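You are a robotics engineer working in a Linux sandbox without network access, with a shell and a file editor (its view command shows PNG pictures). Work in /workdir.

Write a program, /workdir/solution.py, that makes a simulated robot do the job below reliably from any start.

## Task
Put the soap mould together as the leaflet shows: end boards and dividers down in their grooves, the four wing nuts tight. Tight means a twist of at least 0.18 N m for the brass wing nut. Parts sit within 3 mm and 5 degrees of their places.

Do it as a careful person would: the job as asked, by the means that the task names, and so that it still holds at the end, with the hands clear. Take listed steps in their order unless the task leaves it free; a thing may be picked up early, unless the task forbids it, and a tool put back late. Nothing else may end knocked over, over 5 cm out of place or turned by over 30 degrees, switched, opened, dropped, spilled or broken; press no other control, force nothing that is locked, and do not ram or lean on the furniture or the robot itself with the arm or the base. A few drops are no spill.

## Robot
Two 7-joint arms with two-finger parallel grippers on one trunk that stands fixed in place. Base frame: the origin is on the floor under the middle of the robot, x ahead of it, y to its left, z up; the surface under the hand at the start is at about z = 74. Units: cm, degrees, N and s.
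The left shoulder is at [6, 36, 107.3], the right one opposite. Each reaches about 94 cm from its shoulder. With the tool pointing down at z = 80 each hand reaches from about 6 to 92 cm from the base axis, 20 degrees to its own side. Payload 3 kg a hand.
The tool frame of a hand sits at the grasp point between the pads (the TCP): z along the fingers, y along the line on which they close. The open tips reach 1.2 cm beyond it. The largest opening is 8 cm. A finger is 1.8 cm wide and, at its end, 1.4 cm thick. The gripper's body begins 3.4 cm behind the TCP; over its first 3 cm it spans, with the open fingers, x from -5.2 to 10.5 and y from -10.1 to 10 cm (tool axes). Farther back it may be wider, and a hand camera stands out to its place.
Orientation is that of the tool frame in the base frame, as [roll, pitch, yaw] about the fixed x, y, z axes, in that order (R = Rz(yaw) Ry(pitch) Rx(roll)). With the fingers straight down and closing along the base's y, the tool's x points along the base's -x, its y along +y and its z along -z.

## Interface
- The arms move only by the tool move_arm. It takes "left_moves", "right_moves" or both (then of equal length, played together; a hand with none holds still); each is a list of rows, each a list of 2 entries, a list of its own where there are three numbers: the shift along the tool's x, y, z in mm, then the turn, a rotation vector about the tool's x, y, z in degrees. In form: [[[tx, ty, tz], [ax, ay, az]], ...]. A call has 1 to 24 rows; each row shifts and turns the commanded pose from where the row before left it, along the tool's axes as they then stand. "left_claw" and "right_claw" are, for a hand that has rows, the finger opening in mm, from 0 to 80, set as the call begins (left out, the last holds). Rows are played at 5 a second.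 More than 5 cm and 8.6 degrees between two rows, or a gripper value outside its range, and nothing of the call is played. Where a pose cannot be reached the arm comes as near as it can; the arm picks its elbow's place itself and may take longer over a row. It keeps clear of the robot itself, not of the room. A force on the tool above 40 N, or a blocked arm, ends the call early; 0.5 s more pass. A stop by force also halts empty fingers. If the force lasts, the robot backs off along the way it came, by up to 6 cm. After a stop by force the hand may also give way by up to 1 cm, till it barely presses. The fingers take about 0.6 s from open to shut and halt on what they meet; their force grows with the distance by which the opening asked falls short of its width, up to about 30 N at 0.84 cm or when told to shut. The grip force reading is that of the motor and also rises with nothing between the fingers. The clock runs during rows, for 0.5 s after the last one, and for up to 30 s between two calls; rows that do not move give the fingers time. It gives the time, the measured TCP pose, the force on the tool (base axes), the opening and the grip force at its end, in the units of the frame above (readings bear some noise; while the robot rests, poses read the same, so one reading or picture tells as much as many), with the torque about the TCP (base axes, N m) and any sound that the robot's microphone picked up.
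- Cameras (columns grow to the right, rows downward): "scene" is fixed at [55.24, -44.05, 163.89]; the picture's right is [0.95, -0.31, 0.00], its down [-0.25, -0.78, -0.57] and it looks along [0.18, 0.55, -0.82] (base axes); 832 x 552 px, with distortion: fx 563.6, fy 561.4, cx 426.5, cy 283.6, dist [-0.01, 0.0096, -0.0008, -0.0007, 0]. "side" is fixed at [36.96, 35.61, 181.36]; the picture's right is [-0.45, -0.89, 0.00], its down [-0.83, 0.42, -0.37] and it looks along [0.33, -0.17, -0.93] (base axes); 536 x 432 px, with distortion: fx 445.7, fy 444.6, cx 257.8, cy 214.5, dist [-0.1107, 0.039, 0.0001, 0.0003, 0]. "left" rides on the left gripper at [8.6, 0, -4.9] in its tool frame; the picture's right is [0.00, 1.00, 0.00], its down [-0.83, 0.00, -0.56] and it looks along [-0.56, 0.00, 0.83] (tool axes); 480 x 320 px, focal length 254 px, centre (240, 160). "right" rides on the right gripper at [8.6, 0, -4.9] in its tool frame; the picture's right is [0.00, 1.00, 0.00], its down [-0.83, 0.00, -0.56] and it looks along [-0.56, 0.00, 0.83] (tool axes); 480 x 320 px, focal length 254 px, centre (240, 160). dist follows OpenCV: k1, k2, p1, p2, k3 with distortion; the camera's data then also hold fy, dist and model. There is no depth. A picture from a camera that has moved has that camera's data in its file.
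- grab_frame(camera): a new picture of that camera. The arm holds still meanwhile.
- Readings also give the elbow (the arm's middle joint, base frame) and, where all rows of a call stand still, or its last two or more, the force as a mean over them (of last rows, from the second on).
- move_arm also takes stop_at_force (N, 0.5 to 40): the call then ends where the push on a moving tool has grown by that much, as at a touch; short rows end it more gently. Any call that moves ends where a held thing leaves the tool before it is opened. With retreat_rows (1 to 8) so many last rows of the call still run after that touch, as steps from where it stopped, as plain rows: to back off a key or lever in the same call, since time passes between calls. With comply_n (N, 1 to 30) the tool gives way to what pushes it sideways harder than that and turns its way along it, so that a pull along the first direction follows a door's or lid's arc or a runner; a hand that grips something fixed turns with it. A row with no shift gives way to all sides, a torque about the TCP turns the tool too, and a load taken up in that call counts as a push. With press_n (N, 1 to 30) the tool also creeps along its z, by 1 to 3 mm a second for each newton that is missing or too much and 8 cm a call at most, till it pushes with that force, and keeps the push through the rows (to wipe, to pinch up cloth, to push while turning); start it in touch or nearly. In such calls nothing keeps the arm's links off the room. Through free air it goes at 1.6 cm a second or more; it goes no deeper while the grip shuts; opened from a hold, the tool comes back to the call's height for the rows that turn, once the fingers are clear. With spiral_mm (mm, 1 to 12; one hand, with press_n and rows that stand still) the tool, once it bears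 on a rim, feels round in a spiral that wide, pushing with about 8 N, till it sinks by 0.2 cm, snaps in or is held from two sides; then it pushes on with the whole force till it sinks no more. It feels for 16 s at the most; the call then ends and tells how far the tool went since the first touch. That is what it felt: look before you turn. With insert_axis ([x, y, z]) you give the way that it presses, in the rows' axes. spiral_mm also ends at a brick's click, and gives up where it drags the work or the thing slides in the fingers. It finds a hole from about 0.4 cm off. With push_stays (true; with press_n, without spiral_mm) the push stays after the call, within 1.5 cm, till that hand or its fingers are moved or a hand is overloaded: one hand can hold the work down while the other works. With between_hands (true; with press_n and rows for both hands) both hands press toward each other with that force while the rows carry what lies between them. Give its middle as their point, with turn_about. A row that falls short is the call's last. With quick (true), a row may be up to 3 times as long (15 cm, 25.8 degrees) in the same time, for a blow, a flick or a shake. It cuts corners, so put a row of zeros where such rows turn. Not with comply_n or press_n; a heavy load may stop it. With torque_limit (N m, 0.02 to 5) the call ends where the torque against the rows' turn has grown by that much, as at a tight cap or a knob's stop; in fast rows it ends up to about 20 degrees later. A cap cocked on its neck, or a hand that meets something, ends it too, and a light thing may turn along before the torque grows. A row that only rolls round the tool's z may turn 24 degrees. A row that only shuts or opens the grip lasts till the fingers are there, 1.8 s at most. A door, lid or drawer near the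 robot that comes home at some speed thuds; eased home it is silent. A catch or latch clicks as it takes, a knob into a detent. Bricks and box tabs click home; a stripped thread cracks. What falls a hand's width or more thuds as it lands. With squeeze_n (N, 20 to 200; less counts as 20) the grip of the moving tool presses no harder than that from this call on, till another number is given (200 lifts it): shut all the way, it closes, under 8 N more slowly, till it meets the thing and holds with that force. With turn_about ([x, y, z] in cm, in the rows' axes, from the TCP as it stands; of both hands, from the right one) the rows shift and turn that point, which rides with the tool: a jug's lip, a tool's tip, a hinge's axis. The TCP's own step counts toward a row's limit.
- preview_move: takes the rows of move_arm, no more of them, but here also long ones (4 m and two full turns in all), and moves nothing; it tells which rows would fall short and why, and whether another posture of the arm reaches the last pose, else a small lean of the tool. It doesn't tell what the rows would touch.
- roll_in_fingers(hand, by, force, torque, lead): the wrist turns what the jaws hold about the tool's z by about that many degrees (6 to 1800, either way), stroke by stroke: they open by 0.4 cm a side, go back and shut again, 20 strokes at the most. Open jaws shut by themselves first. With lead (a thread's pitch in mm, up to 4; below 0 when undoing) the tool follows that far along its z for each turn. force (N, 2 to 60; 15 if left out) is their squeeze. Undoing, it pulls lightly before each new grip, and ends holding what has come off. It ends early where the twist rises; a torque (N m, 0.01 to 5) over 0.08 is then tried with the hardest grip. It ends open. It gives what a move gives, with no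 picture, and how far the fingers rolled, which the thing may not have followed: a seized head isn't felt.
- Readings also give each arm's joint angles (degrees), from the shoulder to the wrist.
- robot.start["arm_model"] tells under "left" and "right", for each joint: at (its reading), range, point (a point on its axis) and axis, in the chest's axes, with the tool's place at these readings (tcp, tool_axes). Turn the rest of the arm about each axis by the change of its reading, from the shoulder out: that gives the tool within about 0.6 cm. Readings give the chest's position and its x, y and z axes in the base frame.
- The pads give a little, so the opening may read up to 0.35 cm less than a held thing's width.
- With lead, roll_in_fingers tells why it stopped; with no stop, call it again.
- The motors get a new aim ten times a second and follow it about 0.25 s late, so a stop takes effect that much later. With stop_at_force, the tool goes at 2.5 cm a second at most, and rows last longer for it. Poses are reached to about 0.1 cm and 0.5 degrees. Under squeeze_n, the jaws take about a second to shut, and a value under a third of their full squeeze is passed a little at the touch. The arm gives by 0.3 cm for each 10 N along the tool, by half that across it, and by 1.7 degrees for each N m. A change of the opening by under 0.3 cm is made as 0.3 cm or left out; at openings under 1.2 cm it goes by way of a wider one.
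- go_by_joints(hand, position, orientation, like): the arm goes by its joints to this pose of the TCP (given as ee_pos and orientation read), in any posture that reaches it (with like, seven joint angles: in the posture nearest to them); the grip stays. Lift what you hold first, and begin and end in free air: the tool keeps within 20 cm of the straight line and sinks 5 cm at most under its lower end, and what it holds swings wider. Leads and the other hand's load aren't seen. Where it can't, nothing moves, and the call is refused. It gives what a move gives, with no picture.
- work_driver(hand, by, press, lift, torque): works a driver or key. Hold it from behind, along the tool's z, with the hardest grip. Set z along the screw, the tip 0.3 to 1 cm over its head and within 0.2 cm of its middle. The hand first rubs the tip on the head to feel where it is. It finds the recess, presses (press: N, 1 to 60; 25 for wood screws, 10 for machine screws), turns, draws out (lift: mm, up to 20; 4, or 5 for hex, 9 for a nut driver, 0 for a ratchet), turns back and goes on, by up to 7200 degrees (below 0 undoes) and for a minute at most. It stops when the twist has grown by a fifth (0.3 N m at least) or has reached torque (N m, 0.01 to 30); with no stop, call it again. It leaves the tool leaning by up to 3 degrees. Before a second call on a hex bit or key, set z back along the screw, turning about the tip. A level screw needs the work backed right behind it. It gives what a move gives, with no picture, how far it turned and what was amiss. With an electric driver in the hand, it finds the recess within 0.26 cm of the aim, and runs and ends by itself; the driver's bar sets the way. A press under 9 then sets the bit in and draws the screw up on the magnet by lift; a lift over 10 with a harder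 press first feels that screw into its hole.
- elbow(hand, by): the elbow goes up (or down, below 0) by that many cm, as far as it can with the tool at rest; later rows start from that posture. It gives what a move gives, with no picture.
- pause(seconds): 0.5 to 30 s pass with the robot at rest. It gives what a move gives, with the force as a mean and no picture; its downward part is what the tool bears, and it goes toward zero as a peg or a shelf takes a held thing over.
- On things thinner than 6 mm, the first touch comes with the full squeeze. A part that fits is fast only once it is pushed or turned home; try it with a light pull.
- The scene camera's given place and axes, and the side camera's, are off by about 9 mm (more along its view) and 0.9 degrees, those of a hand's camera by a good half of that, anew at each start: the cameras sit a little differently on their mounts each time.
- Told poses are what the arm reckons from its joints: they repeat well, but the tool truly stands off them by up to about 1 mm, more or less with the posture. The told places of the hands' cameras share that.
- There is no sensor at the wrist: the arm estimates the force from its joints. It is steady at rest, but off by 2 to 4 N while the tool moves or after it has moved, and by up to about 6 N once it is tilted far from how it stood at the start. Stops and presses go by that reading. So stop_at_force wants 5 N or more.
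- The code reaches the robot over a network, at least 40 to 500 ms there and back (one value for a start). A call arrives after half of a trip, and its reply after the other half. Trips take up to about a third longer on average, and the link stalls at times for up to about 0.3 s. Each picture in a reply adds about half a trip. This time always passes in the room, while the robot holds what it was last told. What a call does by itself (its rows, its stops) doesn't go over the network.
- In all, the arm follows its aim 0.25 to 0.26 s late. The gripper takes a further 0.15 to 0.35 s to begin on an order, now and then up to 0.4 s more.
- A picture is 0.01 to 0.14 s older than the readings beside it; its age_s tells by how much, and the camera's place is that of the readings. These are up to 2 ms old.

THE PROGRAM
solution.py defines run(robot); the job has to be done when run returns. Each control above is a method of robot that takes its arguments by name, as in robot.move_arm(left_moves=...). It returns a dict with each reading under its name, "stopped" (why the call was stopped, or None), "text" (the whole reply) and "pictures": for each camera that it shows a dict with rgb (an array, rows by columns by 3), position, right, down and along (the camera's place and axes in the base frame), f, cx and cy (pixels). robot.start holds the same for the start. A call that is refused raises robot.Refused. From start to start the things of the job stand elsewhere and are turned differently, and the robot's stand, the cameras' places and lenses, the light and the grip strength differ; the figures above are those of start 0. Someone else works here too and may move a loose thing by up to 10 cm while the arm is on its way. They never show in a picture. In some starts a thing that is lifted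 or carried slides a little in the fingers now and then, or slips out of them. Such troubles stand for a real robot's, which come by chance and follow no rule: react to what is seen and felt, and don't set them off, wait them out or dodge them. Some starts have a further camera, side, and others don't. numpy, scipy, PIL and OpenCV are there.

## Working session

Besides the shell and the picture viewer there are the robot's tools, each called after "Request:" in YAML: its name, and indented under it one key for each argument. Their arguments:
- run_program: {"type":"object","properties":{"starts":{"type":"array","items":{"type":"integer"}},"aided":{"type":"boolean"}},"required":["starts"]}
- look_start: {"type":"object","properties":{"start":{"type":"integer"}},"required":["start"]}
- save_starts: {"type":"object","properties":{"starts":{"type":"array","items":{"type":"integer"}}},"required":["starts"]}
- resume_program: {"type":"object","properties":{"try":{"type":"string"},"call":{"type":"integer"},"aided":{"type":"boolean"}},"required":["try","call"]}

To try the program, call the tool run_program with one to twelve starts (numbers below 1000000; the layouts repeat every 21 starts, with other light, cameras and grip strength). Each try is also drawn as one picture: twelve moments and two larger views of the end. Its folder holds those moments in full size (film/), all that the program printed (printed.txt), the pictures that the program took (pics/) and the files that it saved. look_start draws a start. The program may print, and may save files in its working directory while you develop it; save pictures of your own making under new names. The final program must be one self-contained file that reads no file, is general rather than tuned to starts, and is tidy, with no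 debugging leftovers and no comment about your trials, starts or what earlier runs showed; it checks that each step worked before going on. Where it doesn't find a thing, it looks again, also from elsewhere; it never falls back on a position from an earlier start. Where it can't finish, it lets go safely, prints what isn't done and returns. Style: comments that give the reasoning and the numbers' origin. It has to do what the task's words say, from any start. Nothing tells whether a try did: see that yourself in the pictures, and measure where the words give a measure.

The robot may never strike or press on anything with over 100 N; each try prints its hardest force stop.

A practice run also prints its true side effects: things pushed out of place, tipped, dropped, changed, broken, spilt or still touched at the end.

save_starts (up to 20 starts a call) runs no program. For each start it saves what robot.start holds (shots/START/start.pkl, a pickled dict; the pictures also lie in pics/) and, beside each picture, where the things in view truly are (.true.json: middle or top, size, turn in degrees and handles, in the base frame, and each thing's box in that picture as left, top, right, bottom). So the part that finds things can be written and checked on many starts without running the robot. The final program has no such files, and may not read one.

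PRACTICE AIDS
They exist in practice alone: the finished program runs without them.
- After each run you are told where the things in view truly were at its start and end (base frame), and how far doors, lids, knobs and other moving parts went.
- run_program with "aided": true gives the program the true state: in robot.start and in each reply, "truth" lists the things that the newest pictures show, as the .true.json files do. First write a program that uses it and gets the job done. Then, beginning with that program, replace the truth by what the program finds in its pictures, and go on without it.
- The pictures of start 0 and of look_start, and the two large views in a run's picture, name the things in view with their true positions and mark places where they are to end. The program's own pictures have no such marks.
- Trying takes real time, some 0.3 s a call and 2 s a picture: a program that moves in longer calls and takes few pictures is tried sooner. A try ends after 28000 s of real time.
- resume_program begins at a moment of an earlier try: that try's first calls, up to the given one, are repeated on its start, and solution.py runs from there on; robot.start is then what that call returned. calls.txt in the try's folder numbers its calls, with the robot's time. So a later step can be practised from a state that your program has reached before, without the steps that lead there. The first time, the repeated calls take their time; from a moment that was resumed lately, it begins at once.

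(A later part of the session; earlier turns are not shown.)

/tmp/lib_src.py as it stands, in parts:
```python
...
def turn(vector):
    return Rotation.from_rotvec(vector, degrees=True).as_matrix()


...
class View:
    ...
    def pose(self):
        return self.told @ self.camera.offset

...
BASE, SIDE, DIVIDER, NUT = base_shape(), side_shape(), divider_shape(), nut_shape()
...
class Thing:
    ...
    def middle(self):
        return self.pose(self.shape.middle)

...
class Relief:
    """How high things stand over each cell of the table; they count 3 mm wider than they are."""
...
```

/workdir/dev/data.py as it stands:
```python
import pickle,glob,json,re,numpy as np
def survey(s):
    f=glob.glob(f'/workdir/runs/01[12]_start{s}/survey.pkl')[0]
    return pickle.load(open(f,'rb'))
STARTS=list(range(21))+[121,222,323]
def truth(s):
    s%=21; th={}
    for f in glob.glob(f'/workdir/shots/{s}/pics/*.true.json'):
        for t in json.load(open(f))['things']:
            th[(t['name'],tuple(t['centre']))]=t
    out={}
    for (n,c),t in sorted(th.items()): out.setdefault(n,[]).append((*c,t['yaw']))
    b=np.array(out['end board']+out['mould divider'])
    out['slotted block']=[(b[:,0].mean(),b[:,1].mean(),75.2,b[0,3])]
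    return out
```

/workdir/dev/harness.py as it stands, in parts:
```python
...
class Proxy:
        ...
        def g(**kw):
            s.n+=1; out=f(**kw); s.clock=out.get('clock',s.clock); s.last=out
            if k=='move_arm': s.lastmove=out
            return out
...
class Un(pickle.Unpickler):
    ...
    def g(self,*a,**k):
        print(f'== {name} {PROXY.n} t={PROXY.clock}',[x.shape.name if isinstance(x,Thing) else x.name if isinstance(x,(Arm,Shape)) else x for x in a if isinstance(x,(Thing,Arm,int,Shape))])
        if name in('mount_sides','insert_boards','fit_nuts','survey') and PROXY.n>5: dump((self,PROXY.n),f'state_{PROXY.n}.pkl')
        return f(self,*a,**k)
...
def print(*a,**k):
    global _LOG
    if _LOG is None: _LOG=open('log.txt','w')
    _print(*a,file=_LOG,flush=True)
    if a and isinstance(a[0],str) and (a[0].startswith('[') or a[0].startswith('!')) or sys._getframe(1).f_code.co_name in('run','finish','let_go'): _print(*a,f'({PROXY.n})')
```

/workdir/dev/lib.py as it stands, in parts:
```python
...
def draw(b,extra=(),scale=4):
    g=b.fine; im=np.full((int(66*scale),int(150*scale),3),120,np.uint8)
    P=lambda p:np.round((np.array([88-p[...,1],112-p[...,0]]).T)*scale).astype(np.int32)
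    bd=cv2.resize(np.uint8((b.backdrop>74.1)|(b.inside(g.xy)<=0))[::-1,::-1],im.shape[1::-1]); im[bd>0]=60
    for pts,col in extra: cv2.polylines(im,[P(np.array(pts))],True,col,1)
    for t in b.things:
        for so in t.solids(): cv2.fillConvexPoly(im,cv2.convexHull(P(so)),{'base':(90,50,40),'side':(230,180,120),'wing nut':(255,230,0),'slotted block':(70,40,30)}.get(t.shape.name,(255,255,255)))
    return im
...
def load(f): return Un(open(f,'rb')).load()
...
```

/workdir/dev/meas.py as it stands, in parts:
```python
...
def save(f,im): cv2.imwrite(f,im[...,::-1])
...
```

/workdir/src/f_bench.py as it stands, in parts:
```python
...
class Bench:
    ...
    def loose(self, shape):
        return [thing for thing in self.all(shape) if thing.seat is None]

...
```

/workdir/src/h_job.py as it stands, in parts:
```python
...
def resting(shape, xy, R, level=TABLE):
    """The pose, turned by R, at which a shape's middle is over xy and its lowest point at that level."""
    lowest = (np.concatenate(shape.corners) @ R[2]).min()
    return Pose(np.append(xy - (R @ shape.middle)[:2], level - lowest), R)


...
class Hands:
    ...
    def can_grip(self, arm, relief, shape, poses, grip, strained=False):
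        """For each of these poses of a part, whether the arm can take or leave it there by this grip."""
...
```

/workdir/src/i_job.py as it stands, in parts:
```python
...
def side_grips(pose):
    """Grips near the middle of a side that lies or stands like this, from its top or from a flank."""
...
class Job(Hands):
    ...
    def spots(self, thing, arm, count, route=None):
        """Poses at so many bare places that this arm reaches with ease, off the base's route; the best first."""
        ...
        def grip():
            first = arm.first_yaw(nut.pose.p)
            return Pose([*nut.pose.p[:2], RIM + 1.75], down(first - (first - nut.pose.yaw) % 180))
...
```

Request:
run_program:
  starts: [1046,1047,1048,1049,1050,1051,1052,1053,1054,1055,1057,1058]

```text
start 1046: the program ran to its end; ended at 1878 s after 898 calls; force stops 1, the hardest at 40 N; side effects: none; picture: runs/068_start1046/film.png
truly, at the start (base frame, cm): mould base middle [75.0, -4.5, 77.8], turned -90.0 degrees; mould side middle [82.6, 24.4, 76.6], turned 175.0 degrees; mould side middle [72.6, 35.3, 76.6], turned -20.0 degrees; end board middle [72.4, -29.0, 77.4], turned -117.0 degrees; mould divider middle [70.5, -32.6, 78.3], turned -117.0 degrees; mould divider middle [68.7, -36.2, 78.3], turned -117.0 degrees; mould divider middle [66.9, -39.7, 78.3], turned -117.0 degrees; mould divider middle [65.1, -43.3, 78.3], turned -117.0 degrees; end board middle [63.2, -46.8, 77.4], turned -117.0 degrees; brass wing nut middle [62.7, 17.9, 74.6], turned -69.0 degrees; brass wing nut middle [87.2, -5.7, 74.6], turned 89.0 degrees; brass wing nut middle [85.5, 3.8, 74.6], turned -84.0 degrees; brass wing nut middle [59.3, -1.1, 74.6], turned -69.0 degrees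; slotted block middle [67.8, -37.9, 75.2], turned -117.0 degrees
truly, at the end (base frame, cm): mould base middle [61.6, 31.4, 77.8], turned -91.0 degrees; mould side middle [56.8, 31.5, 78.4], turned -91.0 degrees; mould side middle [66.2, 31.3, 78.4], turned 89.0 degrees; end board middle [61.7, 41.8, 78.4], turned -91.0 degrees; mould divider middle [61.7, 37.4, 79.3], turned -91.0 degrees; mould divider middle [61.6, 33.4, 79.3], turned -91.0 degrees; mould divider middle [61.5, 29.4, 79.3], turned -91.0 degrees; mould divider middle [61.4, 25.4, 79.3], turned -91.0 degrees; end board middle [61.4, 21.2, 78.4], turned -91.0 degrees; brass wing nut middle [66.5, 44.1, 82.0], turned -103.0 degrees; brass wing nut middle [66.0, 18.5, 82.0], turned 87.0 degrees; brass wing nut middle [56.6, 18.7, 82.0], turned -102.0 degrees; brass wing nut middle [57.1, 44.3, 82.0], turned -99.0 degrees; slotted block middle [67.8, -37.9, 75.2], turned -117.0 degrees
Looking again: the right hand met something at [59.1 -5.6 77.7]. (486)
Looking again: the right hand met something at [59.2 -5.4 78.1]. (547)
Looking again: the left arm did not get to [60.5 -5.2 78.1]: stopped in row 11 (left hand): the held thing left the tool; the commanded pose is now the measured one. (725)
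The mould is together. (898)

start 1047: the program ran to its end; ended at 1416 s after 735 calls; force stops 0; side effects: none; picture: runs/068_start1047/film.png
truly, at the start (base frame, cm): mould base middle [70.5, 8.5, 77.8], turned -172.0 degrees; mould side middle [71.2, 51.9, 76.6], turned -5.0 degrees; mould side middle [82.2, 67.1, 76.6], turned -134.0 degrees; end board middle [81.9, -8.3, 77.4], turned -80.0 degrees; mould divider middle [82.6, -12.2, 78.3], turned -80.0 degrees; mould divider middle [83.3, -16.2, 78.3], turned -80.0 degrees; mould divider middle [84.0, -20.1, 78.3], turned -80.0 degrees; mould divider middle [84.7, -24.0, 78.3], turned -80.0 degrees; end board middle [85.4, -28.0, 77.4], turned -80.0 degrees; brass wing nut middle [82.4, 36.6, 74.6], turned 174.0 degrees; brass wing nut middle [56.7, 41.5, 74.6], turned -81.0 degrees; brass wing nut middle [72.3, 21.1, 74.6], turned 66.0 degrees; brass wing nut middle [66.2, 26.7, 74.6], turned 162.0 degrees
truly, at the end (base frame, cm): mould base middle [60.4, 5.2, 77.8], turned -88.0 degrees; mould side middle [55.8, 5.0, 78.4], turned -88.0 degrees; mould side middle [65.1, 5.3, 78.4], turned 92.0 degrees; end board middle [60.2, 15.4, 78.4], turned -88.0 degrees; mould divider middle [60.3, 11.1, 79.3], turned -87.0 degrees; mould divider middle [60.4, 7.1, 79.3], turned -87.0 degrees; mould divider middle [60.5, 3.1, 79.3], turned -87.0 degrees; mould divider middle [60.6, -0.9, 79.3], turned -87.0 degrees; end board middle [60.8, -5.2, 78.4], turned -88.0 degrees; brass wing nut middle [55.4, 17.8, 82.0], turned -87.0 degrees; brass wing nut middle [64.8, 18.1, 82.0], turned 94.0 degrees; brass wing nut middle [65.5, -7.5, 82.0], turned 71.0 degrees
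The mould is together. (735)

start 1048: the program ran to its end; ended at 1487 s after 712 calls; force stops 0; side effects: none; picture: runs/068_start1048/film.png
truly, at the start (base frame, cm): mould base middle [63.1, 6.2, 77.8], turned -80.0 degrees; mould side middle [85.4, 62.9, 76.6], turned 11.0 degrees; mould side middle [68.1, 54.2, 76.6], turned 3.0 degrees; end board middle [80.9, -11.2, 77.4], turned -91.0 degrees; mould divider middle [80.8, -15.2, 78.3], turned -91.0 degrees; mould divider middle [80.7, -19.2, 78.3], turned -91.0 degrees; mould divider middle [80.6, -23.2, 78.3], turned -91.0 degrees; mould divider middle [80.5, -27.2, 78.3], turned -91.0 degrees; end board middle [80.4, -31.2, 77.4], turned -91.0 degrees; brass wing nut middle [70.9, 46.8, 74.6], turned -76.0 degrees; brass wing nut middle [89.9, 51.3, 74.6], turned -135.0 degrees; brass wing nut middle [83.6, 2.5, 74.6], turned 14.0 degrees; brass wing nut middle [80.5, 19.8, 74.6], turned -178.0 degrees
truly, at the end (base frame, cm): mould base middle [63.0, 6.2, 77.8], turned -80.0 degrees; mould side middle [67.7, 7.1, 78.4], turned 100.0 degrees; mould side middle [58.4, 5.4, 78.4], turned -80.0 degrees; end board middle [61.2, 16.3, 78.4], turned -79.0 degrees; mould divider middle [62.0, 12.1, 79.3], turned -79.0 degrees; mould divider middle [62.7, 8.2, 79.3], turned -79.0 degrees; mould divider middle [63.4, 4.3, 79.3], turned -79.0 degrees; mould divider middle [64.1, 0.4, 79.3], turned -79.0 degrees; end board middle [64.8, -3.9, 78.4], turned -79.0 degrees; brass wing nut middle [60.6, -7.2, 82.0], turned 65.0 degrees; brass wing nut middle [56.2, 18.0, 82.0], turned -98.0 degrees; brass wing nut middle [65.4, 19.6, 82.0], turned -91.0 degrees; brass wing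 nut middle [69.8, -5.6, 82.0], turned -116.0 degrees
Looking again: the wing nut slipped out of the fingers. (541)
The mould is together. (712)

start 1049: the program ran to its end; ended at 1598 s after 775 calls; force stops 0; side effects: none; picture: runs/068_start1049/film.png
truly, at the start (base frame, cm): mould base middle [73.9, -5.5, 77.8], turned 6.0 degrees; mould side middle [75.5, 34.1, 76.6], turned 0.0 degrees; mould side middle [71.2, 51.2, 76.6], turned -104.0 degrees; end board middle [70.3, -24.2, 77.4], turned -92.0 degrees; mould divider middle [70.1, -28.2, 78.3], turned -92.0 degrees; mould divider middle [70.0, -32.2, 78.3], turned -92.0 degrees; mould divider middle [69.9, -36.2, 78.3], turned -92.0 degrees; mould divider middle [69.8, -40.2, 78.3], turned -92.0 degrees; end board middle [69.7, -44.2, 77.4], turned -92.0 degrees; brass wing nut middle [84.0, 16.8, 74.6], turned 160.0 degrees; brass wing nut middle [88.0, 25.4, 74.6], turned -31.0 degrees; brass wing nut middle [88.0, 8.2, 74.6], turned -41.0 degrees; brass wing nut middle [79.8, 28.3, 74.6], turned 35.0 degrees; slotted block middle [70.0, -34.2, 75.2], turned -92.0 degrees
truly, at the end (base frame, cm): mould base middle [67.5, 4.5, 77.8], turned 61.0 degrees; mould side middle [63.4, 6.8, 78.4], turned -119.0 degrees; mould side middle [71.7, 2.3, 78.4], turned 61.0 degrees; end board middle [72.5, 13.5, 78.4], turned -118.0 degrees; mould divider middle [70.4, 9.7, 79.3], turned -118.0 degrees; mould divider middle [68.5, 6.3, 79.3], turned -119.0 degrees; mould divider middle [66.6, 2.8, 79.3], turned -118.0 degrees; mould divider middle [64.6, -0.7, 79.3], turned -118.0 degrees; end board middle [62.5, -4.5, 78.4], turned -119.0 degrees; brass wing nut middle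 [69.6, 18.0, 82.0], turned -106.0 degrees; brass wing nut middle [65.4, -9.0, 82.0], turned -122.0 degrees; brass wing nut middle [57.2, -4.4, 82.0], turned 65.0 degrees; brass wing nut middle [77.8, 13.4, 82.0], turned -103.0 degrees; slotted block middle [70.0, -34.2, 75.2], turned -92.0 degrees
The mould is together. (775)

start 1050: the program ran to its end; ended at 1756 s after 752 calls; force stops 0; side effects: none; picture: runs/068_start1050/film.png
truly, at the start (base frame, cm): mould base middle [69.6, 13.1, 77.8], turned -40.0 degrees; mould side middle [75.0, 48.7, 76.6], turned 3.0 degrees; mould side middle [71.6, 65.2, 76.6], turned -174.0 degrees; end board middle [68.3, -9.6, 77.4], turned -63.0 degrees; mould divider middle [70.0, -13.2, 78.3], turned -63.0 degrees; mould divider middle [71.8, -16.7, 78.3], turned -63.0 degrees; mould divider middle [73.6, -20.3, 78.3], turned -63.0 degrees; mould divider middle [75.4, -23.9, 78.3], turned -63.0 degrees; end board middle [77.2, -27.5, 77.4], turned -63.0 degrees; brass wing nut middle [83.0, 39.7, 74.6], turned -178.0 degrees; brass wing nut middle [66.9, 55.1, 74.6], turned 113.0 degrees; brass wing nut middle [76.8, 34.1, 74.6], turned -100.0 degrees; brass wing nut middle [91.5, 13.4, 74.6], turned 28.0 degrees; slotted block middle [72.7, -18.5, 75.2], turned -63.0 degrees
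truly, at the end (base frame, cm): mould base middle [69.9, 37.8, 77.8], turned -7.0 degrees; mould side middle [69.4, 33.1, 78.4], turned -7.0 degrees; mould side middle [70.6, 42.5, 78.4], turned 173.0 degrees; end board middle [59.8, 39.0, 78.4], turned -7.0 degrees; mould divider middle [64.1, 38.6, 79.3], turned -7.0 degrees; mould divider middle [68.0, 38.0, 79.3], turned -7.0 degrees; mould divider middle [72.0, 37.6, 79.3], turned -7.0 degrees; mould divider middle [76.0, 37.2, 79.3], turned -7.0 degrees; end board middle [80.3, 36.7, 78.4], turned -7.0 degrees; brass wing nut middle [56.7, 34.7, 82.0], turned 165.0 degrees; brass wing nut middle [57.8, 44.0, 82.0], turned -16.0 degrees; brass wing nut middle [83.2, 40.9, 82.0], turned 151.0 degrees; brass wing nut middle [82.1, 31.6, 82.0], turned 176.0 degrees
Looking again: the wing nut is not where it was. (659)
The mould is together. (752)

start 1051: the program ran to its end; ended at 922 s after 447 calls; force stops 0; side effects: none; picture: runs/068_start1051/film.png
truly, at the start (base frame, cm): mould base middle [62.2, 2.6, 77.8], turned 96.0 degrees; mould side middle [73.0, 27.6, 76.6], turned -4.0 degrees; mould side middle [80.7, 41.4, 76.6], turned -3.0 degrees; end board middle [85.0, -20.3, 77.4], turned -105.0 degrees; mould divider middle [84.0, -24.2, 78.3], turned -105.0 degrees; mould divider middle [83.0, -28.1, 78.3], turned -105.0 degrees; mould divider middle [81.9, -31.9, 78.3], turned -105.0 degrees; mould divider middle [80.9, -35.8, 78.3], turned -105.0 degrees; end board middle [79.9, -39.7, 77.4], turned -105.0 degrees; brass wing nut middle [77.1, 5.7, 74.6], turned -179.0 degrees; brass wing nut middle [71.7, 48.2, 74.6], turned -135.0 degrees; brass wing nut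 middle [76.8, 33.9, 74.6], turned 170.0 degrees; brass wing nut middle [78.8, -4.2, 74.6], turned -51.0 degrees; slotted block middle [82.4, -30.0, 75.2], turned -105.0 degrees
truly, at the end (base frame, cm): mould base middle [62.2, 2.6, 77.8], turned 96.0 degrees; mould side middle [68.5, 31.1, 75.2], turned -4.0 degrees; mould side middle [80.7, 41.4, 76.6], turned -3.0 degrees; end board middle [85.0, -20.3, 77.4], turned -105.0 degrees; mould divider middle [84.0, -24.2, 78.3], turned -105.0 degrees; mould divider middle [83.0, -28.1, 78.3], turned -105.0 degrees; mould divider middle [81.9, -31.9, 78.3], turned -105.0 degrees; mould divider middle [80.9, -35.8, 78.3], turned -105.0 degrees; end board middle [79.9, -39.7, 77.4], turned -105.0 degrees; brass wing nut middle [77.1, 5.7, 74.6], turned -179.0 degrees; brass wing nut middle [71.7, 48.2, 74.6], turned -135.0 degrees; brass wing nut middle [77.5, 38.6, 74.6], turned -178.0 degrees; brass wing nut middle [78.8, -4.2, 74.6], turned -51.0 degrees; slotted block middle [82.4, -30.0, 75.2], turned -105.0 degrees
Looking again: the left arm did not get to [57.5  2.1 88.4]: stopped in row 7 (left hand): the held thing left the tool; the commanded pose is now the measured one. (50)
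Looking again: no hand can bring the side to its place. (107)
Looking again: no hand can bring the side to its place. (151)
Looking again: no hand can bring the side to its place. (192)
Looking again: no hand can bring the side to its place. (234)
Looking again: no hand can bring the side to its place. (276)
Looking again: no hand can bring the side to its place. (318)
Looking again: no hand can bring the side to its place. (359)
Looking again: no hand can bring the side to its place. (401)
Looking again: no hand can bring the side to its place. (444)
Not done: 2 side(s) not in place, 2 end board(s) not in place, 4 divider(s) not in place, 4 wing nut(s) not tight. (447)

start 1052: the program ran to its end; ended at 2274 s after 1081 calls; force stops 0; side effects: none; picture: runs/068_start1052/film.png
truly, at the start (base frame, cm): mould base middle [68.7, 16.4, 77.8], turned 9.0 degrees; mould side middle [70.5, 42.9, 76.6], turned 174.0 degrees; mould side middle [79.3, 53.6, 76.6], turned -1.0 degrees; end board middle [78.2, -7.6, 77.4], turned -81.0 degrees; mould divider middle [78.8, -11.5, 78.3], turned -81.0 degrees; mould divider middle [79.4, -15.5, 78.3], turned -81.0 degrees; mould divider middle [80.0, -19.4, 78.3], turned -81.0 degrees; mould divider middle [80.7, -23.4, 78.3], turned -81.0 degrees; end board middle [81.3, -27.3, 77.4], turned -81.0 degrees; brass wing nut middle [73.2, 33.1, 74.6], turned 50.0 degrees; brass wing nut middle [77.6, 1.4, 74.6], turned -114.0 degrees; brass wing nut middle [70.9, 64.9, 74.6], turned 38.0 degrees; brass wing nut middle [79.4, 30.0, 74.6], turned -164.0 degrees
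truly, at the end (base frame, cm): mould base middle [61.7, 6.3, 77.8], turned 92.0 degrees; mould side middle [57.0, 6.1, 78.4], turned -88.0 degrees; mould side middle [66.4, 6.5, 78.4], turned 92.0 degrees; end board middle [61.3, 16.6, 78.4], turned -87.0 degrees; mould divider middle [61.5, 12.3, 79.3], turned -87.0 degrees; mould divider middle [61.6, 8.3, 79.3], turned -88.0 degrees; mould divider middle [61.8, 4.3, 79.3], turned -87.0 degrees; mould divider middle [61.9, 0.3, 79.3], turned -87.0 degrees; end board middle [62.1, -4.0, 78.4], turned -87.0 degrees; brass wing nut middle [65.9, 19.3, 82.0], turned 81.0 degrees; brass wing nut middle [57.5, -6.7, 82.0], turned 59.0 degrees; brass wing nut middle [66.9, -6.3, 82.0], turned -114.0 degrees; brass wing nut middle [56.5, 18.9, 82.0], turned -99.0 degrees
Looking again: the left arm did not get to [66.5  6.3 88.3]: stopped in row 10 (left hand): the held thing left the tool; the commanded pose is now the measured one. (104)
Looking again: the left arm did not get to [78.  27.5 78.3]: stopped in row 24 (left hand): the held thing left the tool; the commanded pose is now the measured one. (445)
Looking again: the left arm did not get to [78.  29.  78.1]: stopped in row 4 (left hand): the held thing left the tool; the commanded pose is now the measured one. (619)
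Looking again: the left arm did not get to [78.  28.3 77.5]: stopped in row 4 (left hand): the held thing left the tool; the commanded pose is now the measured one. (756)
Looking again: the left arm did not get to [78.  28.4 77.3]: stopped in row 15 (left hand): the held thing left the tool; the commanded pose is now the measured one. (825)
Looking again: the left arm did not get to [78.  28.9 78.1]: stopped in row 24 (left hand): the held thing left the tool; the commanded pose is now the measured one. (878)
The mould is together. (1081)

start 1053: the program ran to its end; ended at 1539 s after 808 calls; force stops 0; side effects: none; picture: runs/068_start1053/film.png
truly, at the start (base frame, cm): mould base middle [77.4, -6.5, 77.8], turned 27.0 degrees; mould side middle [72.4, 26.5, 76.6], turned 3.0 degrees; mould side middle [74.1, 33.9, 76.6], turned -8.0 degrees; end board middle [79.4, -25.3, 77.4], turned -121.0 degrees; mould divider middle [77.4, -28.7, 78.3], turned -121.0 degrees; mould divider middle [75.3, -32.2, 78.3], turned -121.0 degrees; mould divider middle [73.3, -35.6, 78.3], turned -121.0 degrees; mould divider middle [71.2, -39.0, 78.3], turned -121.0 degrees; end board middle [69.2, -42.5, 77.4], turned -121.0 degrees; brass wing nut middle [91.8, 27.0, 74.6], turned 160.0 degrees; brass wing nut middle [89.3, 14.7, 74.6], turned 136.0 degrees; brass wing nut middle [78.4, 11.8, 74.6], turned -46.0 degrees; brass wing nut middle [68.9, 10.3, 74.6], turned -98.0 degrees; slotted block middle [74.3, -33.9, 75.2], turned -121.0 degrees
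truly, at the end (base frame, cm): mould base middle [63.9, 2.9, 77.8], turned -89.0 degrees; mould side middle [68.6, 3.0, 78.4], turned 91.0 degrees; mould side middle [59.2, 2.8, 78.4], turned -89.0 degrees; end board middle [64.1, -7.4, 78.4], turned 91.0 degrees; mould divider middle [63.9, -3.1, 79.3], turned 91.0 degrees; mould divider middle [63.9, 0.9, 79.3], turned 91.0 degrees; mould divider middle [63.9, 4.9, 79.3], turned 91.0 degrees; mould divider middle [63.6, 8.9, 79.3], turned 91.0 degrees; end board middle [63.6, 13.2, 78.4], turned 91.0 degrees; brass wing nut middle [58.9, 15.6, 82.0], turned 84.0 degrees; brass wing nut middle [68.3, 15.8, 82.0], turned -99.0 degrees; brass wing nut middle [59.5, -10.0, 82.0], turned -129.0 degrees; brass wing nut middle [68.9, -9.8, 82.0], turned -123.0 degrees; slotted block middle [74.3, -33.9, 75.2], turned -121.0 degrees
Looking again: the right arm did not get to [63.8 -3.5 89.4]: stopped in row 6 (right hand): the held thing left the tool; the commanded pose is now the measured one. (293)
The mould is together. (808)

start 1054: the program ran to its end; ended at 1351 s after 683 calls; force stops 0; side effects: none; picture: runs/068_start1054/film.png
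truly, at the start (base frame, cm): mould base middle [75.2, 5.7, 77.8], turned 15.0 degrees; mould side middle [70.1, 41.2, 76.6], turned 2.0 degrees; mould side middle [72.4, 46.7, 76.6], turned -2.0 degrees; end board middle [78.9, -10.4, 77.4], turned -115.0 degrees; mould divider middle [77.2, -14.0, 78.3], turned -115.0 degrees; mould divider middle [75.5, -17.7, 78.3], turned -115.0 degrees; mould divider middle [73.8, -21.3, 78.3], turned -115.0 degrees; mould divider middle [72.1, -24.9, 78.3], turned -115.0 degrees; end board middle [70.5, -28.6, 77.4], turned -115.0 degrees; brass wing nut middle [86.0, 31.4, 74.6], turned 131.0 degrees; brass wing nut middle [68.5, 55.2, 74.6], turned -14.0 degrees; brass wing nut middle [64.0, 28.2, 74.6], turned -29.0 degrees; brass wing nut middle [75.2, 22.8, 74.6], turned 120.0 degrees; slotted block middle [74.7, -19.5, 75.2], turned -115.0 degrees
truly, at the end (base frame, cm): mould base middle [61.2, 5.5, 77.8], turned 91.0 degrees; mould side middle [56.5, 5.4, 78.4], turned -89.0 degrees; mould side middle [65.9, 5.5, 78.4], turned 91.0 degrees; end board middle [60.9, 15.7, 78.4], turned -89.0 degrees; mould divider middle [61.0, 11.4, 79.3], turned -89.0 degrees; mould divider middle [61.0, 7.5, 79.3], turned -89.0 degrees; mould divider middle [61.1, 3.5, 79.3], turned -89.0 degrees; mould divider middle [61.3, -0.5, 79.3], turned -89.0 degrees; end board middle [61.4, -4.8, 78.4], turned -89.0 degrees; brass wing nut middle [65.7, 18.4, 82.0], turned -96.0 degrees; brass wing nut middle [56.7, -7.4, 82.0], turned -120.0 degrees; brass wing nut middle [66.1, -7.2, 82.0], turned -113.0 degrees; brass wing nut middle [56.3, 18.2, 82.0], turned 81.0 degrees
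The mould is together. (683)

start 1055: the program ran to its end; ended at 1741 s after 907 calls; force stops 0; side effects: none; picture: runs/068_start1055/film.png
truly, at the start (base frame, cm): mould base middle [78.8, 3.8, 77.8], turned 17.0 degrees; mould side middle [88.8, 34.5, 76.6], turned -173.0 degrees; mould side middle [74.9, 45.0, 76.6], turned -161.0 degrees; end board middle [78.8, -25.5, 77.4], turned -122.0 degrees; mould divider middle [76.6, -28.9, 78.3], turned -122.0 degrees; mould divider middle [74.5, -32.3, 78.3], turned -122.0 degrees; mould divider middle [72.4, -35.7, 78.3], turned -122.0 degrees; mould divider middle [70.2, -39.0, 78.3], turned -122.0 degrees; end board middle [68.1, -42.4, 77.4], turned -122.0 degrees; brass wing nut middle [60.6, 21.9, 74.6], turned 161.0 degrees; brass wing nut middle [88.2, 18.3, 74.6], turned 90.0 degrees; brass wing nut middle [68.0, 24.5, 74.6], turned -2.0 degrees; brass wing nut middle [75.4, 22.8, 74.6], turned 70.0 degrees; slotted block middle [73.4, -34.0, 75.2], turned -122.0 degrees
truly, at the end (base frame, cm): mould base middle [70.9, 11.4, 77.8], turned 68.0 degrees; mould side middle [66.5, 13.1, 78.4], turned -112.0 degrees; mould side middle [75.2, 9.7, 78.4], turned 68.0 degrees; end board middle [74.7, 20.9, 78.4], turned -111.0 degrees; mould divider middle [73.1, 17.0, 79.3], turned -111.0 degrees; mould divider middle [71.6, 13.3, 79.3], turned -112.0 degrees; mould divider middle [70.2, 9.5, 79.3], turned -112.0 degrees; mould divider middle [68.6, 5.8, 79.3], turned -111.0 degrees; end board middle [67.1, 1.8, 78.4], turned -112.0 degrees; brass wing nut middle [80.0, 21.5, 82.0], turned 73.0 degrees; brass wing nut middle [71.3, 25.0, 82.0], turned -121.0 degrees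; brass wing nut middle [70.5, -2.2, 82.0], turned -139.0 degrees; brass wing nut middle [61.8, 1.3, 82.0], turned -104.0 degrees; slotted block middle [73.4, -34.0, 75.2], turned -122.0 degrees
Looking again: the left arm did not get to [59.9 17.  86. ]: stopped in row 7 (left hand): the held thing left the tool; the commanded pose is now the measured one. (388)
Looking again: the left arm did not get to [64.4 32.2 78.1]: stopped in row 5 (left hand): the held thing left the tool; the commanded pose is now the measured one. (442)
Looking again: the wing nut is not where it was. (486)
The mould is together. (907)

start 1057: the program ran to its end; ended at 1291 s after 702 calls; force stops 0; side effects: none; picture: runs/068_start1057/film.png
truly, at the start (base frame, cm): mould base middle [73.0, 7.9, 77.8], turned 92.0 degrees; mould side middle [78.0, 37.0, 76.6], turned 8.0 degrees; mould side middle [77.6, 55.5, 76.6], turned 149.0 degrees; end board middle [66.4, -16.6, 77.4], turned -89.0 degrees; mould divider middle [66.5, -20.6, 78.3], turned -89.0 degrees; mould divider middle [66.5, -24.6, 78.3], turned -89.0 degrees; mould divider middle [66.6, -28.6, 78.3], turned -89.0 degrees; mould divider middle [66.6, -32.6, 78.3], turned -89.0 degrees; end board middle [66.7, -36.6, 77.4], turned -89.0 degrees; brass wing nut middle [90.4, 14.4, 74.6], turned -149.0 degrees; brass wing nut middle [87.2, 26.7, 74.6], turned -94.0 degrees; brass wing nut middle [71.4, 25.5, 74.6], turned 0.0 degrees; brass wing nut middle [76.8, 28.5, 74.6], turned -141.0 degrees; slotted block middle [66.6, -26.6, 75.2], turned -89.0 degrees
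truly, at the end (base frame, cm): mould base middle [61.6, 37.4, 77.8], turned 93.0 degrees; mould side middle [56.9, 37.2, 78.4], turned -87.0 degrees; mould side middle [66.4, 37.7, 78.4], turned 93.0 degrees; end board middle [61.1, 47.7, 78.4], turned -87.0 degrees; mould divider middle [61.4, 43.4, 79.3], turned -87.0 degrees; mould divider middle [61.6, 39.5, 79.3], turned -87.0 degrees; mould divider middle [61.6, 35.4, 79.3], turned -87.0 degrees; mould divider middle [61.8, 31.5, 79.3], turned -87.0 degrees; end board middle [62.1, 27.2, 78.4], turned -87.0 degrees; brass wing nut middle [57.6, 24.4, 82.0], turned -87.0 degrees; brass wing nut middle [67.0, 24.9, 82.0], turned -115.0 degrees; brass wing nut middle [65.7, 50.5, 82.0], turned -89.0 degrees; brass wing nut middle [56.3, 50.0, 82.0], turned -98.0 degrees; slotted block middle [66.6, -26.6, 75.2], turned -89.0 degrees
The mould is together. (702)

start 1058: the program ran to its end; ended at 1610 s after 884 calls; force stops 0; side effects: none; picture: runs/068_start1058/film.png
truly, at the start (base frame, cm): mould base middle [89.0, 12.6, 77.8], turned 94.0 degrees; mould side middle [76.3, 43.7, 76.6], turned 11.0 degrees; mould side middle [72.5, 57.8, 76.6], turned 8.0 degrees; end board middle [80.1, -16.6, 77.4], turned -84.0 degrees; mould divider middle [80.5, -20.6, 78.3], turned -84.0 degrees; mould divider middle [80.9, -24.5, 78.3], turned -84.0 degrees; mould divider middle [81.4, -28.5, 78.3], turned -84.0 degrees; mould divider middle [81.8, -32.5, 78.3], turned -84.0 degrees; end board middle [82.3, -36.5, 77.4], turned -84.0 degrees; brass wing nut middle [62.1, 16.7, 74.6], turned -58.0 degrees; brass wing nut middle [77.3, 34.9, 74.6], turned 149.0 degrees; brass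 wing nut middle [77.3, 51.3, 74.6], turned 8.0 degrees; brass wing nut middle [66.0, 23.4, 74.6], turned -3.0 degrees
truly, at the end (base frame, cm): mould base middle [61.9, 5.8, 77.8], turned 93.0 degrees; mould side middle [57.2, 5.6, 78.4], turned -87.0 degrees; mould side middle [66.6, 6.1, 78.4], turned 93.0 degrees; end board middle [61.4, 16.1, 78.4], turned -87.0 degrees; mould divider middle [61.7, 11.8, 79.3], turned -87.0 degrees; mould divider middle [61.9, 7.8, 79.3], turned -87.0 degrees; mould divider middle [61.9, 3.8, 79.3], turned -87.0 degrees; mould divider middle [62.1, -0.2, 79.3], turned -87.0 degrees; end board middle [62.4, -4.5, 78.4], turned -88.0 degrees; brass wing nut middle [67.2, -6.7, 82.0], turned 63.0 degrees; brass wing nut middle [66.1, 18.8, 82.0], turned 88.0 degrees; brass wing nut middle [57.8, -7.2, 82.0], turned -125.0 degrees; brass wing nut middle [56.7, 18.4, 82.0], turned 90.0 degrees; slotted block middle [81.2, -26.6, 75.2], turned -84.0 degrees
Looking again: the left arm did not get to [76.  30.9 77.7]: stopped in row 7 (left hand): the held thing left the tool; the commanded pose is now the measured one. (516)
Looking again: the left arm did not get to [76.1 30.4 77.3]: stopped in row 24 (left hand): the held thing left the tool; the commanded pose is now the measured one. (657)
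Looking again: the wing nut is not where it was. (788)
The mould is together. (884)
```

```bash
cd /workdir
ls runs/068_start1051/s*pkl | head -8 | xargs -n1 basename | tr '\n' ' '; python3 -c "
import cv2
a=cv2.imread('runs/068_start1051/film.png')[600:,:640]; b=cv2.imread('runs/068_start1047/film.png')[600:,:640]
import numpy as np; cv2.imwrite('/tmp/a.png',np.hstack([a,b]))"; grep "twist.*False" runs/068_start1047/log.txt; grep "^survey" runs/068_start1047/log.txt | tail -1 | cut -c1-700
```

```text
state_110.pkl state_151.pkl state_153.pkl state_192.pkl state_194.pkl state_234.pkl state_236.pkl state_276.pkl     twist 0.44 False
    twist 0.61 False
    twist 0.45 False
    twist 0.87 False
survey 734 took 20.3 [('base', None, [60.3, 5.2, 77.8]), ('side', 0, [65.0, 5.4, 78.4]), ('side', 1, [55.7, 5.0, 78.4]), ('divider', 1, [60.6, -0.8, 79.3]), ('divider', 2, [60.5, 3.2, 79.3]), ('divider', 3, [60.3, 7.2, 79.3]), ('divider', 4, [60.2, 11.2, 79.3]), ('end board', 0, [60.6, -5.1, 78.4]), ('end board', 5, [60.0, 15.5, 78.4]), ('wing nut', 0, [65.5, -7.4, 82.1]), ('wing nut', 1, [56.1, -7.7, 82.1]), ('wing nut', 2, [64.7, 18.1, 82.0]), ('wing nut', 3, [55.3, 17.9, 82.1]), ('slotted block', None, [83.6, -18.0, 75.1])]
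```

View /tmp/a.png

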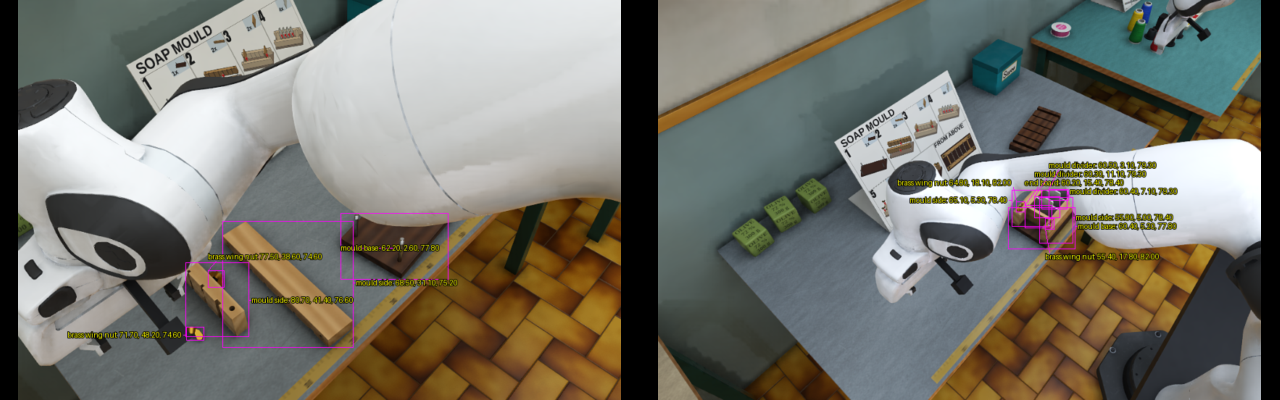

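```bash
cd /workdir; grep -n "^==\|Looking" runs/068_start1051/log.txt | sed -n 3,22p | cut -c1-110; cat > /tmp/t3.py <<'E'
job,n=load('/workdir/runs/068_start1051/state_151.pkl')
b=job.bench
for t in b.things: print(t.shape.name,t.middle.round(1),round(t.pose.lean),round(t.pose.yaw))
print(b.front,b.left,b.right)
Image.fromarray(draw(b,scale=5)).save('/tmp/a.png')
side=[s for s in b.loose(SIDE) if s.pose.lean>6][0]
relief=Relief(b,[side]); grips=side_grips(side.pose)
print(len(grips))
ok=[g for g in grips if job.can_grip(job.left,relief,SIDE,[side.pose],g)[0]]
print('takeable',len(ok),[(g.pose.p.round(1).tolist(),np.round((side.pose@g.pose).tool_lean).tolist(),round((side.pose@g.pose).tool_yaw)) for g in ok][:12])
places = [place for hand in job.arms for place in job.spots(side, hand, 300)]
places.sort(key=lambda place: np.linalg.norm(place.p - side.middle))
print(len(places),[p.p[:2].round().tolist() for p in places[:900:48]])
for angle in 90,-90:
    rest = resting(SIDE, np.zeros(2), turn([0, angle, 0]))
    goals = [place @ rest for place in places[:900]]
    tops = [grip for grip in side_grips(rest) if grip.lean < 35][:2]
    able = np.any([job.can_grip(arm, relief, SIDE, goals, grip) for arm in job.arms for grip in tops],0)
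    goals=list(itertools.compress(goals,able))
    print(angle,len(goals),[(round(np.linalg.norm((rest@g.pose).tool_lean)),int(job.can_grip(job.left,relief,SIDE,goals,g).sum())) for g in ok if np.linalg.norm((rest@g.pose).tool_lean)<72])
E
dev/py < /tmp/t3.py
```

```text
41:== take 43 t=63.6 ['left', 'side']
48:== insert 49 t=87.1 ['left', 1]
50:Looking again: the left arm did not get to [57.5  2.1 88.4]: stopped in row 7 (left hand): the held thing l
51:== let_go 50 t=89.1 []
54:== survey 54 t=92.7 [5]
93:== mount_sides 94 t=151.7 []
94:== right_side 94 t=151.7 ['side']
95:== move_nut 94 t=151.7 ['wing nut']
96:== fetch_side 94 t=151.7 ['side']
97:== slide 94 t=151.7 ['left']
110:== right_side 107 t=203.1 ['side']
111:== move_nut 107 t=203.1 ['wing nut']
112:== fetch_side 107 t=203.1 ['side']
113:Looking again: no hand can bring the side to its place.
114:== let_go 107 t=203.1 []
116:== survey 110 t=210.4 [-5]
155:== mount_sides 151 t=273.9 []
156:== right_side 151 t=273.9 ['side']
157:== move_nut 151 t=273.9 ['wing nut']
158:== fetch_side 151 t=273.9 ['side']
base [62.2  2.6 77.9] 0 96
slotted block [ 82.5 -30.   75.2] 0 75
end board [ 79.8 -39.6  77.3] 0 75
divider [ 80.8 -35.8  78.3] 0 75
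divider [ 81.9 -31.9  78.3] 0 75
divider [ 82.9 -28.   78.3] 0 75
divider [ 84.  -24.2  78.3] 0 75
end board [ 85.  -20.3  77.4] 0 75
side [80.6 41.4 76.6] 0 -3
side [68.4 31.1 75.2] 90 176
wing nut [78.8 -4.2 74.7] 114 -51
wing nut [71.7 48.2 74.6] 114 -135
wing nut [77.   5.7 74.6] 114 -179
wing nut [77.5 38.6 74.6] 114 -178
51.40000009536743 65.5999984741211 -62.0
80
takeable 10 [([0.0, -1.2, 2.6], [-0.0, 0.0, 0.0], 176), ([0.0, -1.2, 2.6], [-0.0, 0.0, 0.0], -4), ([2.5, -1.2, 2.6], [-0.0, 0.0, 0.0], 176), ([2.5, -1.2, 2.6], [-0.0, 0.0, 0.0], -4), ([-2.5, -1.2, 2.6], [-0.0, 0.0, 0.0], 176), ([-2.5, -1.2, 2.6], [-0.0, 0.0, 0.0], -4), ([5.0, -1.2, 2.6], [-0.0, 0.0, 0.0], 176), ([5.0, -1.2, 2.6], [-0.0, 0.0, 0.0], -4), ([-5.0, -1.2, 2.6], [-0.0, 0.0, 0.0], 176), ([-5.0, -1.2, 2.6], [-0.0, 0.0, 0.0], -4)]
3144 [[68.0, 32.0], [66.0, 32.0], [70.0, 34.0], [66.0, 34.0], [72.0, 34.0], [70.0, 26.0], [74.0, 30.0], [62.0, 30.0], [62.0, 28.0], [76.0, 30.0], [76.0, 28.0], [60.0, 34.0], [62.0, 24.0], [72.0, 22.0], [74.0, 22.0], [80.0, 32.0], [80.0, 28.0], [78.0, 22.0], [74.0, 18.0]]
90 238 []
-90 238 []
```

View /tmp/a.png

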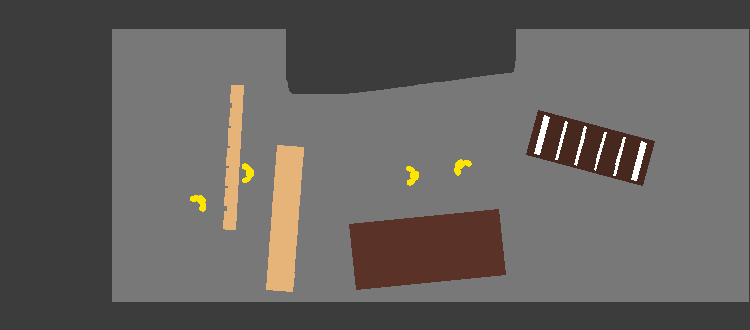

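```bash
cd /workdir; sed -n 66,100p dev/lib.py | cut -c1-240; cat dev/t_nuts.py | cut -c1-260; ls dev
```

```text
class Dry(Job):
    """Plans without a robot."""
    def __init__(s,b): s.bench=b; s.arms=s.left,s.right=[FakeArm('left'),FakeArm('right')]; s.tight=set(); s.unfinished=[]
def assemble(b,x,y,yaw,boards=True):
    b.base.pose=standing(x,y,yaw)
    for k,t in enumerate(b.all(SIDE)): t.seat=k; t.pose=b.base.pose@side_seat(k)
    if boards:
        for k,t in list(zip((0,5),b.all(END)))+list(zip((1,2,3,4),b.all(DIVIDER))): t.seat=k; t.pose=b.base.pose@board_seat(k)
    return b
from lib import *
arms=[FakeArm('left'),FakeArm('right')]; ims=[]
class J(Job):
    def __init__(s,b): s.bench=b; s.arms=s.left,s.right=arms; s.tight=set(); s.unfinished=[]; s.log=[]; b.find_nuts=s.refind
    def refind(s,v): s.bench.things.append(s.new)
    def slide(s,arm,things,grip,poses): place_together(things,poses[-1]); s.log.append('slide'+str(tuple(int(x) for x in s.bench.state)).replace(' ','')); return True
    def take(s,arm,t,g): s.t=t; s.g=g; t.racked=False
    def insert(s,arm,k,seat,*a): s.t.seat=k; s.t.pose=s.bench.base.pose@seat
    def put_down(s,arm,goal):
        arm.look=lambda:None; t=s.t; q,st=arm.kinematics.solve([t.pose@s.g.pose])
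        s.log.append(f"{arm.name[0]}{t.middle[:2].round().astype(int)}:t{np.linalg.norm((t.pose@s.g.pose).tool_lean):.0f},w{s.g.width},s{st[0]:.1f}"+('^' if goal.lean<60 else ''))
        s.new=Thing(NUT,standing(*goal.p[:2],goal.yaw) if goal.lean<60 else goal)
    def start_thread(s,arm,k): s.t.seat=k; s.t.pose=s.bench.base.pose@nut_seats(k)[0]; s.tight.add(k); s.log.append(arm.name[0].upper())
for s in map(int,sys.argv[1:]) if sys.argv[1:] else range(21):
    j=J(true_bench(s)); t0=time.time()
    try: j.work()
    except Failed as e: j.log.append('FAILED '+str(e)); ims.append(draw(j.bench,[],4)); pickle.dump([(t.shape.name,t.pose.p,t.pose.R) for t in j.bench.things],open(f'/tmp/stuck_{s}.pkl','wb'))
    print(s,round(time.time()-t0),' '.join(j.log),flush=True)
if ims: Image.fromarray(np.vstack(ims)).save('/tmp/s.png')
build.sh
cal0.py
cal1.py
cal_start0.pkl
cals.pkl
cals_sift.pkl
data.py
e1.py
e2.py
e3.py
e4.py
e5.py
e6.py
e7.py
ed.py
harness.py
kin0.py
lf
lg
lib.py
lm
meas.py
mini.py
nutgrips.py
py
s1.py
sheet.py
slips.py
t_base.py
t_cal.py
t_col.py
t_det.py
t_dim.py
t_fall.py
t_fing.py
t_fit.py
t_lay.py
t_leaf.py
t_nutc.py
t_nuts.py
t_ortho.py
t_route.py
t_sv.py
x1.py
x10.py
x2.py
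x3.py
x4.py
x5.py
x6.py
x7.py
x8.py
x9.py
```

```bash
cd /workdir; sed -n 60,168p src/d_shapes.py; grep -h "side travel\|divider travel\|board travel" /tmp/slips.txt | wc -l; grep -h " side travel" /tmp/slips.txt | cut -c1-130
```

```text
                points += [a + (b - a) * (k + 1) / (count + 1) for k in range(count)]
                tangents += [(b - a) / length] * count
        self.points, self.tangents = np.array(points), np.array(tangents)


def base_shape():
    studs = [(prism(circle(x, y, STUD_RADIUS, 8), 0, STUD_HEIGHT), STEEL)
             for x in (-STUD_X, STUD_X) for y in (-STUD_Y, STUD_Y)]
    # It stands on 2 mm feet, and its bevelled edges show 1 mm inside its faces.
    slab = box(BASE_SIZE)
    slab[:, :, 2] = [[0.3], [BASE_SIZE[2] - 0.1]]
    return Shape('base', [(slab, WALNUT)] + studs, [slab], 0.15)


def side_shape():
    """Grooves on its +y face."""
    length, width, height = SIDE_SIZE
    face, back = width / 2, width / 2 - GROOVE_DEPTH
    walls = [x + s * w / 2 for x, w in zip(GROOVE_X, GROOVE_WIDTH) for s in (-1, 1)]
    lands = np.reshape([-length / 2] + walls + [length / 2], (-1, 2))
    # The plain face is cut in four, so that a close-up has enough points on its edges.
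    outline = [(x, -face) for x in np.linspace(length / 2, -length / 2, 5)]
    for x0, x1 in lands:
        outline += [(x0, back), (x0, face), (x1, face), (x1, back)]
    del outline[5], outline[-1]
    solids = [rectangle(-length / 2, length / 2, -face, back)] + [rectangle(*x, back - 0.01, face) for x in lands]
    holes = [prism(circle(x, 0, HOLE_RADIUS), height - 0.01, height + 0.002) for x in (-STUD_X, STUD_X)]
    return Shape('side', [(prism(s, 0, height), BEECH) for s in solids] + [(hole, HOLE) for hole in holes],
                 [prism(outline, 0, height)] + holes)


def divider_shape():
    thickness, width, height = DIVIDER_SIZE
    half, tab, top = width / 2, TAB_WIDTH / 2, height + TAB_HEIGHT
    outline = [(-half, 0), (half, 0), (half, height), (tab, height),
               (tab, top), (-tab, top), (-tab, height), (-half, height)]
    slabs = [prism(o, -thickness / 2, thickness / 2, 0)
             for o in (rectangle(-half, half, 0, height), rectangle(-tab, tab, height - 0.01, top), outline)]
    return Shape('divider', [(slab, WHITE) for slab in slabs[:2]], slabs[2:], 0.15)


def nut_shape():
    wing = np.array([(0.7, 0.25), (1.4, 0.65), (1.9, 1.4), (1.75, 1.9), (1.4, 2.05), (1.0, 1.9), (0.62, 1.0)])
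    solids = [prism(circle(0, 0, 0.8, 16), 0, 1.0, upper=circle(0, 0, 0.63, 16))]
    solids += [prism(wing * [side, 1], -0.17, 0.17, 1) for side in (1, -1)]
    return Shape('wing nut', [(solid, BRASS) for solid in solids], solids, 0.2)


BASE, SIDE, DIVIDER, NUT = base_shape(), side_shape(), divider_shape(), nut_shape()
END = Shape('end board', [(box(END_SIZE), BEECH)], [box(END_SIZE)], 0.15)
BLOCK = Shape('slotted block', [(box(BLOCK_SIZE), WALNUT)], [box(BLOCK_SIZE)], 0.15)
BOARDS = (END, DIVIDER, DIVIDER, DIVIDER, DIVIDER, END)


def lying_nut(x, y, yaw, rest=NUT_RESTS[0]):
    """A nut on its side; x, y is under its middle."""
    lean, roll, height = rest
    R = turn([0, 0, yaw]) @ turn([lean, 0, 0]) @ turn([0, 0, roll])
    return Pose(np.array([x, y, TABLE + height]) - R @ [0, 0, 1.05], R)


class Thing:
    """A part and where it is: in the base frame, or in the tool frame of the hand that holds it."""

    def __init__(self, shape, pose):
        self.shape, self.pose = shape, pose
        self.holder = None  # the name of the hand that holds it
        self.seat = None  # the number of its place in the mould, once it is there
        self.racked = False  # whether it stands in a slot of the block

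    def seen_from(self, view):
        return view.tool @ self.pose if self.holder else self.pose

    def solids(self):
        return [self.pose(corners) for corners in self.shape.corners]

    @property
    def middle(self):
        return self.pose(self.shape.middle)

    @property
    def on_end(self):
        return self.shape is SIDE and not self.holder and abs(self.pose.R[2, 0]) > 0.9


def place_together(things, pose):
    """Gives the first thing this pose; the others keep their places on it."""
    change = pose @ things[0].pose.inverse()
    for thing in things:
        thing.pose = change @ thing.pose


def cast(origin, rays, placed):
    """How far each ray gets among the (shape, pose) pairs, and the look of what it meets."""
    depth = np.where(rays[:, 2] < -1e-3, (TABLE - origin[2]) / np.minimum(rays[:, 2], -1e-3), 1e3)
    look = np.tile(TABLE_LOOK, (len(rays), 1))
    for shape, pose in placed:
        start, local = pose.inverse()(origin), rays @ pose.R + 1e-9
        slabs = (np.array([shape.low, shape.high])[:, None] - start) / local
        near = np.flatnonzero(slabs.min(0).max(1) < slabs.max(0).min(1))
        for planes, looks in zip(shape.planes, shape.looks) if len(near) else ():
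            slope = local[near] @ planes[:, :3].T
            at = -(planes[:, :3] @ start + planes[:, 3]) / slope
            entries = np.where(slope < 0, at, -np.inf)
            entry = entries.max(1)
            hit = (entry > 0) & (entry < np.where(slope > 0, at, np.inf).min(1)) & (entry < depth[near])
            upward = np.clip(planes[entries[hit].argmax(1), :3] @ pose.R[2], 0, 1)[:, None]
            depth[near[hit]], look[near[hit]] = entry[hit], upward * looks[0] + (1 - upward) * looks[1]
    return depth, look
25
050_start1010 117 l side travel<over_mould n20 row 4 dt 1.5 from 79.2 53.52 78.39 at 79.21 53.51 85.79
050_start1015 49 l side travel<over_mould n20 row 8 dt 2.5 from 78.07 36.93 78.48 at 75.98 30.65 88.67
050_start1017 175 l side travel<over_mould n20 row 7 dt 2.3 from 80.9 36.86 78.51 at 78.55 31.89 88.62
058_start1 50 l side travel<over_mould n19 row 4 dt 1.8 from 73.05 27.54 78.56 at 73.04 27.49 85.33
066_start1040 155 l side travel<over_mould n20 row 4 dt 1.9 from 72.35 44.59 78.55 at 72.29 44.55 86.37
066_start1040 209 l side travel<put_down n30 row 5 dt 2.1 from 72.29 40.88 75.73 at 72.32 40.85 85.2
066_start1042 49 l side travel<over_mould n32 row 4 dt 1.9 from 74.01 34.63 78.53 at 73.97 34.61 85.2
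```

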